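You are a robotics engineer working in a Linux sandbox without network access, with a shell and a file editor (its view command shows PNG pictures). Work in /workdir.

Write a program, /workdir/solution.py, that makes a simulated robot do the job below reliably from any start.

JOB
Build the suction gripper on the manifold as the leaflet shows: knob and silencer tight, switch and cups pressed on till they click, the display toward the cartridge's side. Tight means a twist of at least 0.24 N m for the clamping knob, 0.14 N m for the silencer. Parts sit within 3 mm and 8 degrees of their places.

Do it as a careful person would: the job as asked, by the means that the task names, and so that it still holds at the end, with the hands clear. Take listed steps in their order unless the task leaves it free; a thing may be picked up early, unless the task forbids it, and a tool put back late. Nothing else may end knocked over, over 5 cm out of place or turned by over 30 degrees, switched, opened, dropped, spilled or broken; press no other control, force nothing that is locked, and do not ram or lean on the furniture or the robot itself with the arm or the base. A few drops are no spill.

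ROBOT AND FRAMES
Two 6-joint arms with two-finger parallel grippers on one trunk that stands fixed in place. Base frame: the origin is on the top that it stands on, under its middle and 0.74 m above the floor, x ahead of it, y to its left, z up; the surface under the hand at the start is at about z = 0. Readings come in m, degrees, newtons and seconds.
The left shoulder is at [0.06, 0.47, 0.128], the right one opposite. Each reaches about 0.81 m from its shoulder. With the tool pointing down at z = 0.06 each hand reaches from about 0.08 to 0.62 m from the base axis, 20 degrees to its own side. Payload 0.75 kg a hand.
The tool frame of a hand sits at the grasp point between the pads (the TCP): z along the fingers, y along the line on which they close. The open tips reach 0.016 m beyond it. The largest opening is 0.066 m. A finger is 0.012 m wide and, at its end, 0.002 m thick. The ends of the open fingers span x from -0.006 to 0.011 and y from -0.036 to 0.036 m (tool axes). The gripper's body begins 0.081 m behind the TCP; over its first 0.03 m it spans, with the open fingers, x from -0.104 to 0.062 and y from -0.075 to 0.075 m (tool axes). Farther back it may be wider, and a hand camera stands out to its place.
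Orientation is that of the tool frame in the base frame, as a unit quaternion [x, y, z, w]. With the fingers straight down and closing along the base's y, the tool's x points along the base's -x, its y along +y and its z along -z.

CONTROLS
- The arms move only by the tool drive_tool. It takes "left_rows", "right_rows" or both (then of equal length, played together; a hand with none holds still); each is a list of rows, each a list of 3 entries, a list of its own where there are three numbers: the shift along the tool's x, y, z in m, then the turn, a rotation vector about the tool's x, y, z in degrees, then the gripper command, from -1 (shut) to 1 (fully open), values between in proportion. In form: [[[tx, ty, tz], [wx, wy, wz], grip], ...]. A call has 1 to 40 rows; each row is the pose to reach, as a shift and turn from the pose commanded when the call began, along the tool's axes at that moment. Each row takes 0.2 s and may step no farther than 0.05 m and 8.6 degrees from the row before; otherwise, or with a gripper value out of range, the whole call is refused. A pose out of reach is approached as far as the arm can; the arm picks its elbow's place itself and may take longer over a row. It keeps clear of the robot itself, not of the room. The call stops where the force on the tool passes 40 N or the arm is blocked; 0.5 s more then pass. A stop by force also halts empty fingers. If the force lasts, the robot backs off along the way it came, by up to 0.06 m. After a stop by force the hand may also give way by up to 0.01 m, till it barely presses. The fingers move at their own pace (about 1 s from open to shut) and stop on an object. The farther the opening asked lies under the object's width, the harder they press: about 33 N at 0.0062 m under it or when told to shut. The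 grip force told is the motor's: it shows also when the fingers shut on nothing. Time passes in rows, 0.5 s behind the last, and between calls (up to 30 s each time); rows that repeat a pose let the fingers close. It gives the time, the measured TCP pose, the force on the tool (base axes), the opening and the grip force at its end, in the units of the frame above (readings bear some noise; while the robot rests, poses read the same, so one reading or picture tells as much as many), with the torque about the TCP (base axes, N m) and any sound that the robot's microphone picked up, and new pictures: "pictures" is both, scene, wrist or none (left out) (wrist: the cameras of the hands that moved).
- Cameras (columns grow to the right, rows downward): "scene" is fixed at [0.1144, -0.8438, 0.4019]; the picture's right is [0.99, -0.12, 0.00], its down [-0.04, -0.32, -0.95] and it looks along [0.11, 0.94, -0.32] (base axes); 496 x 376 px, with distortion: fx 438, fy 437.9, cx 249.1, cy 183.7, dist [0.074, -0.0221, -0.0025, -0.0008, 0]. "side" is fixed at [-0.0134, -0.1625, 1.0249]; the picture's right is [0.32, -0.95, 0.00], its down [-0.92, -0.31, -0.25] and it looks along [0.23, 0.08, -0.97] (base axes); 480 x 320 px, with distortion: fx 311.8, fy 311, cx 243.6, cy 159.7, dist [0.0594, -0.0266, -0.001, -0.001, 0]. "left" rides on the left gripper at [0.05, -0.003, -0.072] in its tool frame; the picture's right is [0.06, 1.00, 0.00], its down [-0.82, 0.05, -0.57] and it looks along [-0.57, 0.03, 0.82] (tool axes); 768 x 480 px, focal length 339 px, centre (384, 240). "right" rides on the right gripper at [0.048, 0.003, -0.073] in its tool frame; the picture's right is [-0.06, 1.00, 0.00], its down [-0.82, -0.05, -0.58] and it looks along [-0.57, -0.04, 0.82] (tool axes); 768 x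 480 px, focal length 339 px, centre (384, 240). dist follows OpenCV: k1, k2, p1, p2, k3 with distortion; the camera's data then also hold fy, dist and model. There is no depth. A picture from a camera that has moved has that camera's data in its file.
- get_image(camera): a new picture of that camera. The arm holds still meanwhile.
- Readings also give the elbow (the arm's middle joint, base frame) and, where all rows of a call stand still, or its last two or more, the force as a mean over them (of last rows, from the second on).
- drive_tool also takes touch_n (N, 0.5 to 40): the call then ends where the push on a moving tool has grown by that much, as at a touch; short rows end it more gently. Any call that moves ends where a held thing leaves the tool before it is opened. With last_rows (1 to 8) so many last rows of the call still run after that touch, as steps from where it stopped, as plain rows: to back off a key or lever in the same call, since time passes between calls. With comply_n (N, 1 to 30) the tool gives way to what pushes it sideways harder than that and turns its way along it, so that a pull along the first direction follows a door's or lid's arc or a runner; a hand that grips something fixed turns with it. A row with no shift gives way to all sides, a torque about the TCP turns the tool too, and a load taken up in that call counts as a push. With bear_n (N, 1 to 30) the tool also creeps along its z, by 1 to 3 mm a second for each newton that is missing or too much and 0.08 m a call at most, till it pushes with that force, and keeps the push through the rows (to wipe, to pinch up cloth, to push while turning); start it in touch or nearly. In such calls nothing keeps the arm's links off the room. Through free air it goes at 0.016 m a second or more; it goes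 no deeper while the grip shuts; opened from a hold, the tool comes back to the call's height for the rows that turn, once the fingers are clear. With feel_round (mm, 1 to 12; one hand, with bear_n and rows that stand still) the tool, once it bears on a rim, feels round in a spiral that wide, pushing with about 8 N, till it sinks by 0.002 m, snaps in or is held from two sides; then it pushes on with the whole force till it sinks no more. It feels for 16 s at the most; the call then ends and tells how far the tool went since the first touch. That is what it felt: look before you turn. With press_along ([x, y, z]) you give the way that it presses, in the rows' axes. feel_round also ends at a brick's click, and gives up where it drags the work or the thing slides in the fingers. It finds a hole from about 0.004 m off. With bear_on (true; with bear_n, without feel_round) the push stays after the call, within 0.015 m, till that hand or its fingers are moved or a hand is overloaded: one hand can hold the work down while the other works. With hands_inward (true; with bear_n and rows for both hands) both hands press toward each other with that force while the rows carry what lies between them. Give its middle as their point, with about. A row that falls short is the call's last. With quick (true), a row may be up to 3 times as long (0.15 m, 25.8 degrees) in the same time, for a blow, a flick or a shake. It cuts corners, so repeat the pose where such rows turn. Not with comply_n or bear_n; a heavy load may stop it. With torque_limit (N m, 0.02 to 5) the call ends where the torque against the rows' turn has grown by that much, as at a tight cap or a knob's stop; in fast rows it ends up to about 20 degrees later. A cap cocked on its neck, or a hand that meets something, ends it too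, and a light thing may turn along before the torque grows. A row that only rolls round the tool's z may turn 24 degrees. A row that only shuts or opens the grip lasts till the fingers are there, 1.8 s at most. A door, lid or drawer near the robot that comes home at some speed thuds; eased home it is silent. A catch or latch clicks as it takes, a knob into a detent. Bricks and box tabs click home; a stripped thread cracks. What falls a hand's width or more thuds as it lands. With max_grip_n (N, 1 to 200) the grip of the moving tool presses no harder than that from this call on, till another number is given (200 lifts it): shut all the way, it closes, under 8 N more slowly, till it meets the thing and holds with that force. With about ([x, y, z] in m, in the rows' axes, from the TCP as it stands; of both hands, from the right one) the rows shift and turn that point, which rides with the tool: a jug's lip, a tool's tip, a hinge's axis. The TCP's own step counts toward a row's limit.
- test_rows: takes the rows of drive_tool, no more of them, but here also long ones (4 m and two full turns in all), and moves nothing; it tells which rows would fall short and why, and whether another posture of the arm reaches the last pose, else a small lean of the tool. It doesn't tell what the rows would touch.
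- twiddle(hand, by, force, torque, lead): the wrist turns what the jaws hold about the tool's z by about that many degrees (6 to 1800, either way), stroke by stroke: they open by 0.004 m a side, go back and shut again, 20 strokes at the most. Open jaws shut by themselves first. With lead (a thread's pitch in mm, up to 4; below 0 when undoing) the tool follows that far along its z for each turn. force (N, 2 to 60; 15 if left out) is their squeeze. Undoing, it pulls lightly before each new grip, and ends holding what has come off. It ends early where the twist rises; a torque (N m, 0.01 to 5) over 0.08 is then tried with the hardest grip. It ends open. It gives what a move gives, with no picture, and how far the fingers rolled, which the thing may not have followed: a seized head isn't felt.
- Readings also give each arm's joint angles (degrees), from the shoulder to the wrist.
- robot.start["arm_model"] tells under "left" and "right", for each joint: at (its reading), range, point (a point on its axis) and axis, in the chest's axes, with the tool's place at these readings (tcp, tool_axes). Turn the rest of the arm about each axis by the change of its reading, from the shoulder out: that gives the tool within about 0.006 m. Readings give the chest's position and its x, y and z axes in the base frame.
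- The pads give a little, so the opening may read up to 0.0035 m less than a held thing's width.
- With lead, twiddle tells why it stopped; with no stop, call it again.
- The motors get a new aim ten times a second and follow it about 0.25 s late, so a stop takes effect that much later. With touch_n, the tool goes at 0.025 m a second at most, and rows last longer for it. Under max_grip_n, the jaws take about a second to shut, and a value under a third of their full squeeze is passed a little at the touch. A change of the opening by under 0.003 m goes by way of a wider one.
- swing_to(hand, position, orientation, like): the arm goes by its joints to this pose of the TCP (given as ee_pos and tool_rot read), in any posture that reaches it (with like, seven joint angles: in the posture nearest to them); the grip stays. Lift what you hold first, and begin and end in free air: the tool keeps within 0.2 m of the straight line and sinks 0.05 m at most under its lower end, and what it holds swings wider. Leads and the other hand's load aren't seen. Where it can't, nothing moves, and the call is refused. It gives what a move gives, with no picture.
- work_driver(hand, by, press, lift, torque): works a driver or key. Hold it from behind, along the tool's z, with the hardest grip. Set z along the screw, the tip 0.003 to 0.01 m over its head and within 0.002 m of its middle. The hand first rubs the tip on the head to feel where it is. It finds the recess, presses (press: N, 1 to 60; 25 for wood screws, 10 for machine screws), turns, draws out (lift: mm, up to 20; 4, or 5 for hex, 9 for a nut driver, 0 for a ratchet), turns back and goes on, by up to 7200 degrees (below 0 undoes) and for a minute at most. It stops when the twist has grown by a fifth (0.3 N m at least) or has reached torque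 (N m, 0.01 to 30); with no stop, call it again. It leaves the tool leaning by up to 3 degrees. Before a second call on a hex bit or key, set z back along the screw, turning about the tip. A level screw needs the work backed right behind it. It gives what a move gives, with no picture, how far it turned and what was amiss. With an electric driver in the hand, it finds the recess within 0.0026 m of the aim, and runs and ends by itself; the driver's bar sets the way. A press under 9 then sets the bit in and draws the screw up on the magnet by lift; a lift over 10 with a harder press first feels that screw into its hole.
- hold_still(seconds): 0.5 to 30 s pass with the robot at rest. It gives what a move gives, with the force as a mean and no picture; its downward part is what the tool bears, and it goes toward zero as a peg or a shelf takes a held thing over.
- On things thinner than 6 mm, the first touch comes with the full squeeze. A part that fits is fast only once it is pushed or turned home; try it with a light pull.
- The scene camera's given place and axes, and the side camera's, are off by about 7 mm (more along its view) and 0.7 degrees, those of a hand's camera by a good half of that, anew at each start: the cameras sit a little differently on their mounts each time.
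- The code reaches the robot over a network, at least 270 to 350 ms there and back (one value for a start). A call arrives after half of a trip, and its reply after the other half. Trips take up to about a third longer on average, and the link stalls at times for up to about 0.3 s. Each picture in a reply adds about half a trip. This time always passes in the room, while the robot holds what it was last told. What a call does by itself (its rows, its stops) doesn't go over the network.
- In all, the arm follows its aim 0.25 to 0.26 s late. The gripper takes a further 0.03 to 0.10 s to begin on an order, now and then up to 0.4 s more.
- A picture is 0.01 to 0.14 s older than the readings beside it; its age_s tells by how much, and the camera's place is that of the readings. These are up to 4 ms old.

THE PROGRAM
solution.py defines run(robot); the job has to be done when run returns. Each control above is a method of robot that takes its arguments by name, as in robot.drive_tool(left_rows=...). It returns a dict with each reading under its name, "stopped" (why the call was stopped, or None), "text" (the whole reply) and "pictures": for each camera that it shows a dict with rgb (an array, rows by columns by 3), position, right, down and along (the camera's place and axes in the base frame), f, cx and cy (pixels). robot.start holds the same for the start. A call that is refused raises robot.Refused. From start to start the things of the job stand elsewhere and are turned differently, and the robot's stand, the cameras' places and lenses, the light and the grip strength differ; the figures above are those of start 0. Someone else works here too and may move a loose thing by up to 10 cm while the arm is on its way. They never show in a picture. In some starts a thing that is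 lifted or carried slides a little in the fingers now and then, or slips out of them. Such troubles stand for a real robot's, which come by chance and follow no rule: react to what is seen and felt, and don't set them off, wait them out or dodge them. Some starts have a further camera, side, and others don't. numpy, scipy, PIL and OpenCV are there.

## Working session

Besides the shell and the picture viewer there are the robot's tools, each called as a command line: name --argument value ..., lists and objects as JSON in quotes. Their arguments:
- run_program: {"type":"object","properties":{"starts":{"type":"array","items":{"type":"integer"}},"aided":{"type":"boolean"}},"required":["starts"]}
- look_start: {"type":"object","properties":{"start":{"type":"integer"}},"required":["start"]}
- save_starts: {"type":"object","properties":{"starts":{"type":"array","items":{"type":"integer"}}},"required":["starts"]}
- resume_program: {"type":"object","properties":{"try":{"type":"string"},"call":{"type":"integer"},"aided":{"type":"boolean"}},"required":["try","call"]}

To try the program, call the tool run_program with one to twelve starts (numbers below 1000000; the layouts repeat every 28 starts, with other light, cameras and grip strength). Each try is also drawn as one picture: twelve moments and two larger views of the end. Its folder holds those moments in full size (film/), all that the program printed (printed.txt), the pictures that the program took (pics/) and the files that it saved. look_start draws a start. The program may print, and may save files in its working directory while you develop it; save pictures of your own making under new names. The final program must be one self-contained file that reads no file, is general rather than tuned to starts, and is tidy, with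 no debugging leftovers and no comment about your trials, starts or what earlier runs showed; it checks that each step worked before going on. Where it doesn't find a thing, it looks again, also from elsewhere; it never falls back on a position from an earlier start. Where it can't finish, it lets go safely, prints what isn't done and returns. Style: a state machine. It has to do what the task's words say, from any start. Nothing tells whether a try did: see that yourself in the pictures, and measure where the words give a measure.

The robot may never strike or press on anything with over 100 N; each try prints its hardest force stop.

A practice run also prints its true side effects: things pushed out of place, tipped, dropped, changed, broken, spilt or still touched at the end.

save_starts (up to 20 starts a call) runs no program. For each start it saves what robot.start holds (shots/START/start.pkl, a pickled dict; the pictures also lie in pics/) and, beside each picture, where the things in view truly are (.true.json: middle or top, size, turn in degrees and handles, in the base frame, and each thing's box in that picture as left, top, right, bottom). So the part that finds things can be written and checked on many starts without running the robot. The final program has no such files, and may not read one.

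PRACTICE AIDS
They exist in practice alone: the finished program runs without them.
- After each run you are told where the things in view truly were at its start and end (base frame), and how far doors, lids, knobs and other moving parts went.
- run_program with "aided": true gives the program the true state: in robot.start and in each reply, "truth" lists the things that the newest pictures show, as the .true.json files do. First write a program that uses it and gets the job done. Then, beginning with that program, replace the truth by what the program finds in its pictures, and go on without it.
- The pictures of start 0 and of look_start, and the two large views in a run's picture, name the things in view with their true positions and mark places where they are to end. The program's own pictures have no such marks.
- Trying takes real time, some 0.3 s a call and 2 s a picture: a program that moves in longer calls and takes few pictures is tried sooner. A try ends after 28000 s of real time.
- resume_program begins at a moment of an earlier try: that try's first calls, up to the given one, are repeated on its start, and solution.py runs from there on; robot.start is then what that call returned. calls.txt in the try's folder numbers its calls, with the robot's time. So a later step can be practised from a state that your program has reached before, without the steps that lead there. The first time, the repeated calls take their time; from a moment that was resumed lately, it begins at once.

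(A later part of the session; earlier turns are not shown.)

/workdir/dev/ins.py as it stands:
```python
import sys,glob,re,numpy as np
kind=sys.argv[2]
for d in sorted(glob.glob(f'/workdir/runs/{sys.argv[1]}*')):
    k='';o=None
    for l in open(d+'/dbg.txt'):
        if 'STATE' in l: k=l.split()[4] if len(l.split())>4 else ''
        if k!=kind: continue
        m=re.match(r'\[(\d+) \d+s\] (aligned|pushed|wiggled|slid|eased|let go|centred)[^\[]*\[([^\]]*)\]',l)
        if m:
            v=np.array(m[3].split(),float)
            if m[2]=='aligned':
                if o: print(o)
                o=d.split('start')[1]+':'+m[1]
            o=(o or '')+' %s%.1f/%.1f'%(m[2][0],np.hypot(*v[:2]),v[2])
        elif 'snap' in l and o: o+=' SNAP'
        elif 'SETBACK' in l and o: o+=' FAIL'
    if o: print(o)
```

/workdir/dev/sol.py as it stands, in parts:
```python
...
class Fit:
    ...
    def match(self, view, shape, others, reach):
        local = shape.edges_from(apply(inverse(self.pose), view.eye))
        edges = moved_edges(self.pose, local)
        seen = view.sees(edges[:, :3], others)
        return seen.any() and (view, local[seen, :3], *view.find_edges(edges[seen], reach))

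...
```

```bash
cd /workdir; python3 dev/ins.py 030 switch | cut -c1-200; python3 dev/ins.py 021 switch | cut -c1-200; awk '/STATE grasp switch/{p=1} /STATE release switch/{p=0} p' runs/030_start147/dbg.txt | grep -v "steer" | cut -c1-170; grep "PLAN switch" runs/030*/dbg.txt | cut -c1-200
```

```text
147:421 a1.1/10.2
147:426 a0.4/12.7 p1.9/9.1 w3.0/9.2 w3.2/9.2 w5.3/9.2 FAIL
147:442 a1.0/12.3
147:450 a0.5/12.8 p0.7/7.7 w0.9/7.4 w1.2/6.9 w1.4/6.8 FAIL
147:466 a1.5/11.6 p0.7/7.6 SNAP w2.1/0.6 p2.2/0.3 e2.3/0.4 l2.0/0.3
149:412 a0.6/12.2 p1.3/8.4 w1.8/7.8 w2.0/2.1 SNAP p2.2/1.2 e2.2/1.3 l2.2/1.3
152:421 a1.2/14.2
152:423 a1.2/13.4 p0.8/7.5 SNAP w2.2/0.3 p2.2/0.3 e2.2/0.2 l2.3/0.3
154:365 a0.3/11.3 p0.6/8.9 w1.8/7.7 SNAP w2.3/1.4 p2.3/1.2 e2.5/1.4 l2.3/1.3
 e1.7/0.1 l1.7/0.2
112:440 a0.5/13.0 p0.6/2.1 p0.4/2.0 p0.4/1.9 w0.5/1.9 p0.4/1.8 w0.4/1.6 p0.4/1.6 w0.4/1.6 p0.4/1.5 w0.5/1.5 FAIL
112:460 a0.5/12.6 p1.3/8.3 w0.8/7.9 w0.8/1.9 p0.8/1.8 p0.8/1.7 w0.8/1.7 p0.8/1.6 w0.8/1.6 p0.8/1.5 w0.7/1.5 p0.7/1.4 w0.8/1.5 FAIL
112:481 a1.6/12.3 p0.8/2.4 p0.7/1.8 p0.8/1.7 w0.7/1.6 p0.6/1.6 w0.4/1.6 p0.5/1.5 w0.5/1.5 p0.5/1.4 w0.5/1.4 FAIL
112:502 a1.1/12.7 p0.9/8.3 w0.7/8.1 w0.9/2.0 p0.8/1.9 p0.8/1.8 w0.7/1.7 p0.8/1.7 w0.8/1.7 p0.7/1.6 w0.8/1.6 p0.7/1.6 w0.7/1.6 FAIL e1.0/-0.2 l0.8/-0.4 e1.8/-0.2 l1.5/-0.0
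112:578 a0.3/12.1 p0.5/7.5 SNAP w1.7/0.1 p1.7/-0.1 e1.7/-0.0 l1.7/0.1
 e2.6/-0.9 l3.2/-0.6
113:477 a0.7/12.6 p1.0/2.6 SNAP p0.7/0.5 e0.7/0.5 l0.7/0.6
114:402 a0.3/10.6 p1.8/2.5 p2.0/1.1 SNAP p1.7/0.2 e1.7/0.2 l1.8/0.2
115:643 a0.9/19.4
115:649 a0.6/13.9 p1.3/8.7 w2.2/8.9 w5.0/9.0 SNAP w2.2/0.3 p2.2/0.2 e2.3/0.5 l2.2/-3.7
 e1.5/0.6 l1.8/1.1
117:661 a0.7/13.0 SNAP p1.5/0.2 p1.5/-0.1 e1.5/0.0 l1.4/0.1
125:512 a0.4/15.9 SNAP p1.3/0.3 p1.6/-0.0 e1.5/0.2 l0.7/0.8
127:372 a0.3/13.8 p1.7/9.4 w2.4/9.5 w3.2/9.5 w6.0/9.5 FAIL
127:385 a0.7/13.2 p0.3/8.5 w1.9/1.6 SNAP p2.4/0.5 e2.5/0.6 l3.1/0.8
128:369 a1.3/12.2
128:375 a0.4/13.2 p1.0/1.5 p1.1/1.2 SNAP p0.7/0.6 e0.7/0.6 l0.7/0.6
131:503 a1.0/14.3
131:507 a0.6/12.5 p1.4/1.1 p1.3/0.6 SNAP p1.7/-0.4 e1.7/-0.3 l1.7/-0.2
132:515 a1.0/10.5
132:528 a1.1/10.9 p1.4/2.2 p1.2/1.5 SNAP p1.3/0.3 e1.2/0.4 l1.2/0.4
[404 850s] STATE grasp switch
[406 853s] sight switch 0.65 0.83 77 [0.62 0.   0.  ] [-0.04 -0.34 -0.19 -0.14  0.15  0.22]
[408 856s] gripped 26.7 28.0
[409 857s] held 0.82 77 [ 0.76 -0.21 -0.3   0.46 -0.01 -0.29] open 26.7
[409 857s] STATE carry switch
[411 864s] STATE align switch
[412 865s] held 0.81 77 [ 0.06 -0.01 -0.39  0.02  0.4  -0.09] open 26.7
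[412 865s] base 0.83 61 [ 0.67 -0.53 -0.11 -0.02  0.11 -0.09] [0.83 0.83 0.83 0.83 0.83]
[415 870s] held 0.8 77 [-0.02  0.02 -0.04 -0.03  0.29 -0.  ] open 26.7
[415 870s] base 0.84 45 [ 0.93 -0.75 -0.25  0.01  0.11 -0.05] [0.84 0.84 0.45 0.7  0.82]
[421 877s] aligned [-1.01  0.47 10.25  0.12 -0.1   0.03] F [ 2.1 -4.2  0.8] open 26.7
[426 882s] aligned [-0.2   0.32 12.65  0.04 -0.01  0.01] F [-1.3  1.8 -1.5] open 26.7
[426 882s] STATE insert switch
[427 884s] pushed 9.7 2.0 [ 1.33 -1.38  9.07  0.04 -0.01  0.02] F [-4.6  6.7 10.4] open 26.7
[428 887s] wiggled [ 1.66 -2.45  9.22 -0.11 -0.17  0.2 ] F [ 0.2  1.  13. ] open 26.7
[429 890s] wiggled [ 1.74 -2.65  9.19 -0.   -0.41  0.14] F [ 0.   0.6 13.3] open 26.7
[430 893s] wiggled [ 2.43 -4.72  9.23 -0.41 -0.53 -0.1 ] F [ 0.5 -0.9  8.2] open 26.7
[430 893s] SETBACK the switch did not find its way in
[430 893s] STATE recover switch
[431 894s] STATE back_out switch
[432 897s] STATE carry switch
[434 901s] STATE align switch
[435 902s] held 0.83 77 [-0.01 -0.03  0.06  0.   -0.05  0.17] open 26.7
[435 902s] base 0.75 61 [ 0.65 -0.35 -0.25 -0.05  0.08 -0.1 ] [0.75 0.73 0.74 0.74 0.74]
[437 906s] held 0.81 77 [-0.01  0.02 -0.05 -0.01  0.11 -0.09] open 26.7
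[437 906s] base 0.91 47 [ 0.8  -0.36 -0.12 -0.04  0.16 -0.05] [0.85 0.84 0.91 0.65 0.76]
[442 912s] aligned [-0.31  0.93 12.27  0.48 -0.04  0.26] F [ 1.7 -1.2  0. ] open 26.7
[450 920s] aligned [ 0.12  0.45 12.76  0.24  0.2   0.31] F [-1.4  1.8 -1. ] open 26.7
[450 920s] STATE insert switch
[451 922s] pushed 9.8 2.0 [-0.22  0.69  7.68  0.78  0.46  0.38] F [-5.1  7.6  9.2] open 26.7
[452 925s] wiggled [-0.64  0.68  7.41  0.78  0.63  0.45] F [-6.9  9.8 10.2] open 26.7
[453 928s] wiggled [-0.87  0.89  6.91  1.05  0.56  0.46] F [-6.9 11.5 11.2] open 26.7
[454 931s] wiggled [-1.01  1.02  6.8   0.96  0.46  0.31] F [-6.1  9.5 12.4] open 26.7
[454 931s] SETBACK the switch did not find its way in
[454 931s] STATE recover switch
[455 933s] STATE back_out switch
[456 935s] STATE carry switch
[458 939s] STATE align switch
[459 940s] held 0.85 77 [ 0.02 -0.02  0.03 -0.02 -0.07  0.12] open 26.7
[459 940s] base 0.82 59 [ 0.48 -0.49 -0.01 -0.05  0.08 -0.11] [0.81 0.81 0.81 0.82 0.82]
[462 945s] held 0.8 77 [-0.01  0.03 -0.03  0.01  0.21 -0.17] open 26.7
[462 945s] base 0.8 40 [ 0.79 -0.52 -0.14  0.01  0.12 -0.06] [0.8  0.8  0.48 0.65 0.8 ]
[466 950s] aligned [-0.43  1.39 11.58  0.32  0.21  0.13] F [ 1.3 -1.9  0.9] open 26.7
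[466 950s] STATE insert switch
[467 951s] pushed 8.6 2.0 [-0.06  0.73  7.61  0.4   0.29  0.05] F [-5.7  6.7  7.4] open 26.7
[468 954s]    >> drive_tool heard: snap
[468 954s] wiggled [-1.39  1.59  0.56  1.12  0.72 -0.12] F [-2.2  3.2  4.1] open 26.7
[468 954s] STATE press switch
[469 955s] pushed 3.0 0.0 [-1.48  1.69  0.26  1.12  0.71 -0.12] F [-4.   4.9  6.3] open 26.7
runs/030_start147/dbg.txt:[395 832s] PLAN switch left seat 0 cost 1.45 [  7.5  516.     0.1    1.35] from [296.58 397.59  21.45] to [324.98  53.91  49.  ]
runs/030_start149/dbg.txt:[390 795s] PLAN switch left seat 0 cost 3.87 [  0.   513.     2.35   1.52] from [303.8  354.32  21.48] to [372.19 101.37  49.  ]
runs/030_start152/dbg.txt:[397 810s] PLAN switch left seat 0 cost 2.09 [  0.   513.     0.59   1.5 ] from [257.35  69.58  19.8 ] to [382.1   48.58  49.  ]
runs/030_start154/dbg.txt:[339 719s] PLAN switch left seat 0 cost 1.88 [  7.5  516.     0.35   1.53] from [269.    60.37  20.82] to [371.95 204.44  49.  ]
```

```bash
cd /workdir && cat > dev/bias.py <<'E'
import sys,glob,re,numpy as np,pickle
np.set_printoptions(precision=1,suppress=True,linewidth=200,sign=' ')
kind=sys.argv[2]; A=[]
for d in sorted(glob.glob(f'/workdir/runs/{sys.argv[1]}_*')):
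    k='';plan=None;seq=[]
    for l in open(d+'/dbg.txt'):
        if 'PLAN' in l: plan=l
        if 'STATE' in l: k=l.split()[4] if len(l.split())>4 else ''
        if k!=kind or 'seat None' in plan: continue
        m=re.match(r'\[(\d+) \d+s\] (aligned|pushed|wiggled|eased|let go)[^\[]*\[([^\]]*)\]',l)
        if not m: continue
        v=np.array(m[3].split(),float)
        side=1 if ' left ' in plan else -1
        to=np.array(re.findall(r'\[([^\]]*)\]',plan)[-1].split(),float); info=np.array(re.findall(r'\[([^\]]*)\]',plan)[1].split(),float)
        r=to[:2]-(60,470*side); R=np.hypot(*r); r/=R; t=np.array([-r[1],r[0]])
        if m[2]=='aligned': seq=[]
        seq.append((m[2][0],v))
        if m[2]=='eased':
            f=lambda v:np.array([v[:2]@r,v[:2]@t,v[2]])
            print(d[-12:],'LR'[side<0],'R%.0f'%R,'pitch',info[0],'yaw',int(info[1]//147)*90,'al',f(seq[0][1]),'push',f(seq[1][1]),'n',sum(s[0]=='w' for s in seq),'end rt',f(v),'xy',v[:2],'rot',v[3:]); A.append(np.r_[f(seq[0][1]),f(seq[1][1]),f(v)])
print(np.mean(A,0),np.std(A,0))
E
python3 dev/bias.py '0[123][01579]' switch 2>&1 | tail -3; for r in 017 019 021 025 027 030; do python3 dev/bias.py $r switch; done
```

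```text
    for l in open(d+'/dbg.txt'):
             ~~~~^^^^^^^^^^^^^^
FileNotFoundError: [Errno 2] No such file or directory: '/workdir/runs/029_start147/dbg.txt'
/017_start68 L R530 pitch 0.0 yaw 180 al [-0.1  0.7 13.7] push [-0.5 -0.4  7.3] n 1 end rt [-2.3 -0.9  0.1] xy [-2.1  1.2] rot [ 1.5  1.3  0.1]
/017_start69 L R550 pitch 7.5 yaw 180 al [  0.1   0.5  13.4] push [ 1.1  0.4  1.1] n 0 end rt [ 0.9  0.7 -0.1] xy [ 1.1 -0.3] rot [ 0.4  0.3 -0.4]
/017_start70 L R410 pitch 7.5 yaw 180 al [-0.5 -0.4 12.4] push [ 0.3 -1.1  7. ] n 1 end rt [-0.4 -1.1  0.7] xy [-1.  -0.6] rot [ 1.2  0.5 -0.2]
/017_start71 L R412 pitch 0.0 yaw 180 al [-0.   0.1 12.7] push [-0.5  1.3  7.5] n 1 end rt [-1.8  1.5  0.6] xy [-0.3  2.3] rot [ 1.5  0.8 -0.4]
/017_start73 L R521 pitch 7.5 yaw 180 al [ 0.5 -0.4 13. ] push [ 1.4 -0.3  4.9] n 0 end rt [ 1.4 -0.3  0.4] xy [ 0.6 -1.3] rot [ 0.7  0.5 -0. ]
/017_start74 L R421 pitch 15.0 yaw 0 al [-0.6  0.1 12.6] push [-0.5 -0.3  1.8] n 0 end rt [-0.4  0.4  0.3] xy [-0.1  0.6] rot [ 1.1  1.1  0.7]
/017_start76 L R554 pitch 7.5 yaw 180 al [  0.4   0.2  14.8] push [ 0.3 -0.2  8.5] n 1 end rt [-1.6 -1.   0.7] xy [-1.8  0.5] rot [ 1.3  1.2 -0.4]
/017_start77 L R485 pitch 7.5 yaw 180 al [  0.5   0.   12. ] push [ 0.2  0.2  7.7] n 3 end rt [-2.1  0.7 -0.2] xy [-1.2  1.9] rot [ 1.5  0.9  0.1]
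/017_start79 L R427 pitch 7.5 yaw 180 al [ 1.1 -0.3 12.4] push [ 0.7 -0.2  7.6] n 1 end rt [-0.2 -0.5  1.1] xy [-0.5 -0.1] rot [ 1.3  0.9  0. ]
[ 0.2  0.1 13.   0.3 -0.1  5.9 -0.7 -0.1  0.4] [ 0.5  0.4  0.8  0.6  0.6  2.6  1.2  0.9  0.4]
019_start100 R R562 pitch 15.0 yaw 90 al [  0.2   0.1  13. ] push [ 0.7 -0.   6.6] n 1 end rt [-0.2 -0.1 -0.2] xy [-0.1 -0.3] rot [-1.1  0.3 -0.3]
019_start103 L R486 pitch 7.5 yaw 180 al [  0.1   0.3  11.2] push [ 0.9 -0.   4.2] n 0 end rt [ 1.   0.1  0. ] xy [ 0.7 -0.7] rot [ 0.3  0.2 -0.2]
/019_start80 L R414 pitch 0.0 yaw 180 al [-0.1  0.2 12.5] push [ 0.2 -1.5  7. ] n 1 end rt [-0.7 -1.4  0. ] xy [-1.4 -0.6] rot [ 0.8  0.8 -0.2]
/019_start81 L R493 pitch -30.0 yaw 0 al [  0.4   0.7  13.3] push [ 0.9  0.8  8.8] n 2 end rt [-0.2 -0.2  1.5] xy [-0.2  0. ] rot [ 0.8  0.3 -0.1]
/019_start82 L R417 pitch 7.5 yaw 180 al [ 0.1 -0.1 12.4] push [ 0.1  0.   8.9] n 3 end rt [-2.3  0.1  1.2] xy [-1.7  1.6] rot [ 1.9  1.5  0.3]
/019_start83 L R494 pitch 0.0 yaw 180 al [-0.8  0.1 12.5] push [ 0.6 -0.1  4.8] n 0 end rt [ 0.9  0.2  0. ] xy [ 0.7 -0.5] rot [ 1.   0.5 -0.2]
/019_start85 L R484 pitch 30.0 yaw 0 al [-0.2  0.1 13.3] push [-0.3 -0.5  1.9] n 0 end rt [ 0.1 -0.3  0.4] xy [-0.1 -0.2] rot [ 0.8  0.7 -0.3]
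/019_start99 L R412 pitch 0.0 yaw 180 al [-0.2  0.4 10.7] push [-0.2 -1.3  2.7] n 0 end rt [-0.1 -1.4  0.1] xy [-1. -1.] rot [ 0.4  0.6  0. ]
[-0.1  0.2 12.4  0.4 -0.3  5.6 -0.2 -0.4  0.4] [ 0.3  0.2  0.9  0.5  0.7  2.5  1.   0.6  0.6]
021_start112 L R496 pitch 52.5 yaw 0 al [  0.6   0.9  12.7] push [ 0.8  0.3  8.3] n 6 end rt [ 0.3 -0.9 -0.2] xy [-0.6 -0.8] rot [-0.3 -0.2 -0.5]
021_start112 L R496 pitch 7.5 yaw 270 al [-0.3  0.1 12.1] push [ 0.2  0.5  7.5] n 1 end rt [-1.5  0.7 -0. ] xy [-0.2  1.6] rot [ 1.8  0.6 -0.3]
021_start113 L R483 pitch 15.0 yaw 270 al [  0.4   0.6  12.6] push [ 0.8 -0.6  2.6] n 0 end rt [ 0.6 -0.4  0.5] xy [ 0.1 -0.7] rot [ 1.   0.4 -0.2]
021_start114 L R420 pitch 0.0 yaw 270 al [-0.3 -0.2 10.6] push [ 0.7  1.7  2.5] n 0 end rt [-0.1  1.7  0.2] xy [ 1.2  1.1] rot [ 1.4  0.6  0.2]
021_start115 L R554 pitch 0.0 yaw 270 al [ 0.4 -0.5 13.9] push [ 1.3 -0.2  8.7] n 3 end rt [-0.9  2.1  0.5] xy [ 1.   2.1] rot [ 2.   1.3 -0.3]
021_start117 L R556 pitch 0.0 yaw 270 al [  0.6   0.3  13. ] push [ 1.1 -1.1  0.2] n 0 end rt [ 1.1 -1.1  0. ] xy [-0.1 -1.5] rot [ 1.2  0.7  0.1]
021_start125 L R549 pitch 0.0 yaw 270 al [  0.4   0.   15.9] push [ 1.2  0.4  0.3] n 0 end rt [ 1.4  0.4  0.2] xy [ 1.2 -0.8] rot [ 0.9  0.3  0.2]
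021_start127 L R412 pitch 0.0 yaw 270 al [-0.6 -0.2 13.2] push [ 0.3  0.1  8.5] n 1 end rt [-2.5  0.6  0.6] xy [-1.5  2.1] rot [ 1.5  1.2  0.3]
021_start128 R R562 pitch 7.5 yaw 90 al [ 0.  -0.4 13.2] push [ 0.5  0.8  1.5] n 0 end rt [-0.1  0.7  0.6] xy [-0.6  0.4] rot [-0.6  0.5  0.2]
021_start131 L R487 pitch 0.0 yaw 270 al [-0.6 -0.2 12.5] push [-1.  -1.   1.1] n 0 end rt [-1.4 -0.9 -0.3] xy [-1.7  0.5] rot [ 1.1  1.  -0.3]
021_start132 L R554 pitch 7.5 yaw 270 al [-0.8 -0.8 10.9] push [ 0.4 -1.4  2.2] n 0 end rt [ 0.5 -1.1  0.4] xy [-0.5 -1.1] rot [ 0.7  0.7 -0.5]
[-0.  -0.  12.8  0.6 -0.   3.9 -0.2  0.2  0.2] [ 0.5  0.5  1.4  0.6  0.9  3.3  1.1  1.1  0.3]
025_start116 L R430 pitch 7.5 yaw 270 al [  0.3   0.2  13.1] push [-0.2  0.3  7.7] n 2 end rt [-1.8  0.1  0.3] xy [-0.8  1.6] rot [ 1.6  0.8 -0. ]
025_start118 L R489 pitch 7.5 yaw 270 al [ 0.1 -0.8 12.9] push [ 0.9 -0.1  8. ] n 3 end rt [-1.5  0.2 -0.3] xy [-0.8  1.3] rot [ 1.1  1.1 -0. ]
025_start119 L R492 pitch 7.5 yaw 270 al [-0.5 -0.6 12.3] push [ 0.6  1.9  7.6] n 1 end rt [-0.9  2.2  0.3] xy [ 1.4  1.9] rot [ 1.7  0.5  0. ]
025_start120 L R496 pitch 7.5 yaw 270 al [-0.4  0.4 10.9] push [-0.  -0.2  8.1] n 2 end rt [-0.7 -0.4  1.1] xy [-0.8  0.4] rot [ 0.8  0.6 -0.1]
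025_start121 L R484 pitch 7.5 yaw 90 al [ 0.4 -0.1 12.4] push [ 1.   1.   1.5] n 0 end rt [ 0.5  0.9 -0.1] xy [ 0.9  0.2] rot [ 0.7  0.3 -0.2]
025_start122 L R515 pitch 7.5 yaw 270 al [ 0.  -0.2 12.8] push [ 0.3  0.6  8.5] n 1 end rt [-1.9  1.1  0.7] xy [ 0.2  2.2] rot [ 1.6  0.8  0. ]
025_start123 L R487 pitch 7.5 yaw 270 al [-0.3  0.3 13. ] push [ 0.3 -1.8  7.1] n 1 end rt [-0.7 -1.8  0.2] xy [-1.8 -0.7] rot [ 0.7  0.8  0.1]
025_start124 L R530 pitch 0.0 yaw 270 al [ 0.9 -0.3 12.2] push [ 0.1 -1.   7.8] n 1 end rt [-1.4 -0.9  0.6] xy [-1.5  0.6] rot [ 1.1  0.3  0.3]
025_start126 L R408 pitch 7.5 yaw 270 al [ 0.  -0.4 11. ] push [ 0.6  1.   1.9] n 0 end rt [ 0.3  1.3  1. ] xy [ 1.1  0.8] rot [ 0.9  0.7  0.3]
025_start129 L R523 pitch 7.5 yaw 270 al [-0.4 -0.2 14. ] push [ 1.1 -0.4  7.5] n 1 end rt [-0.7 -1.  -0.2] xy [-1.2 -0.1] rot [ 1.1  0.9 -0.6]
025_start130 L R423 pitch 30.0 yaw 0 al [-0.   0.1 13. ] push [ 0.5 -0.9  7. ] n 2 end rt [-0.8 -0.4 -0.6] xy [-0.8  0.2] rot [ 0.8  1.1 -0.7]
025_start162 L R416 pitch 7.5 yaw 270 al [-0.5 -0.4 12.1] push [-0.1  1.2  7.5] n 1 end rt [-1.1  2.2  0.4] xy [ 1.   2.3] rot [ 1.1  0.6 -0.3]
[-0.  -0.2 12.5  0.4  0.1  6.7 -0.9  0.3  0.3] [ 0.4  0.4  0.8  0.4  1.   2.3  0.7  1.2  0.5]
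027_start137 L R493 pitch 7.5 yaw 270 al [ 0.4 -0.2 11.1] push [ 0.1  0.2  8.4] n 1 end rt [-2.1 -0.1  0.3] xy [-1.4  1.5] rot [ 1.1  0.6 -0.1]
027_start142 L R420 pitch 52.5 yaw 270 al [-0.7 -0.3 11.7] push [ 0.8  0.1  3.3] n 3 end rt [-0.3  1.2  0.4] xy [ 0.7  1. ] rot [ 3.7 -0.3  0.2]
[-0.1 -0.3 11.4  0.5  0.2  5.9 -1.2  0.5  0.4] [ 0.6  0.   0.3  0.3  0.1  2.5  0.9  0.6  0.1]
030_start147 L R493 pitch 7.5 yaw 270 al [-1.4  0.4 11.6] push [-0.6  0.3  7.6] n 1 end rt [-2.3 -0.4  0.4] xy [-1.6  1.7] rot [ 1.1  0.7 -0.1]
030_start149 L R483 pitch 0.0 yaw 270 al [-0.4  0.4 12.2] push [ 0.4  1.3  8.4] n 2 end rt [-1.   2.   1.3] xy [ 0.9  2.1] rot [ 1.2  0.3  0.3]
030_start152 L R530 pitch 0.0 yaw 270 al [-1.2 -0.2 13.4] push [-0.4 -0.7  7.5] n 1 end rt [-2.  -0.9  0.2] xy [-1.9  1.1] rot [ 1.4  0.9 -0.2]
030_start154 L R410 pitch 7.5 yaw 270 al [  0.1   0.2  11.3] push [ 0.2  0.6  8.9] n 2 end rt [-2.2  1.2  1.4] xy [-0.9  2.3] rot [ 1.6  1.   0.1]
[-0.7  0.2 12.1 -0.1  0.4  8.1 -1.9  0.5  0.8] [ 0.6  0.2  0.8  0.4  0.7  0.6  0.5  1.2  0.5]
```

```bash
cd /workdir && python3 dev/build.py final && cmp solution.py snap/final029.py && echo same
```

```text
1943 lines
same
```

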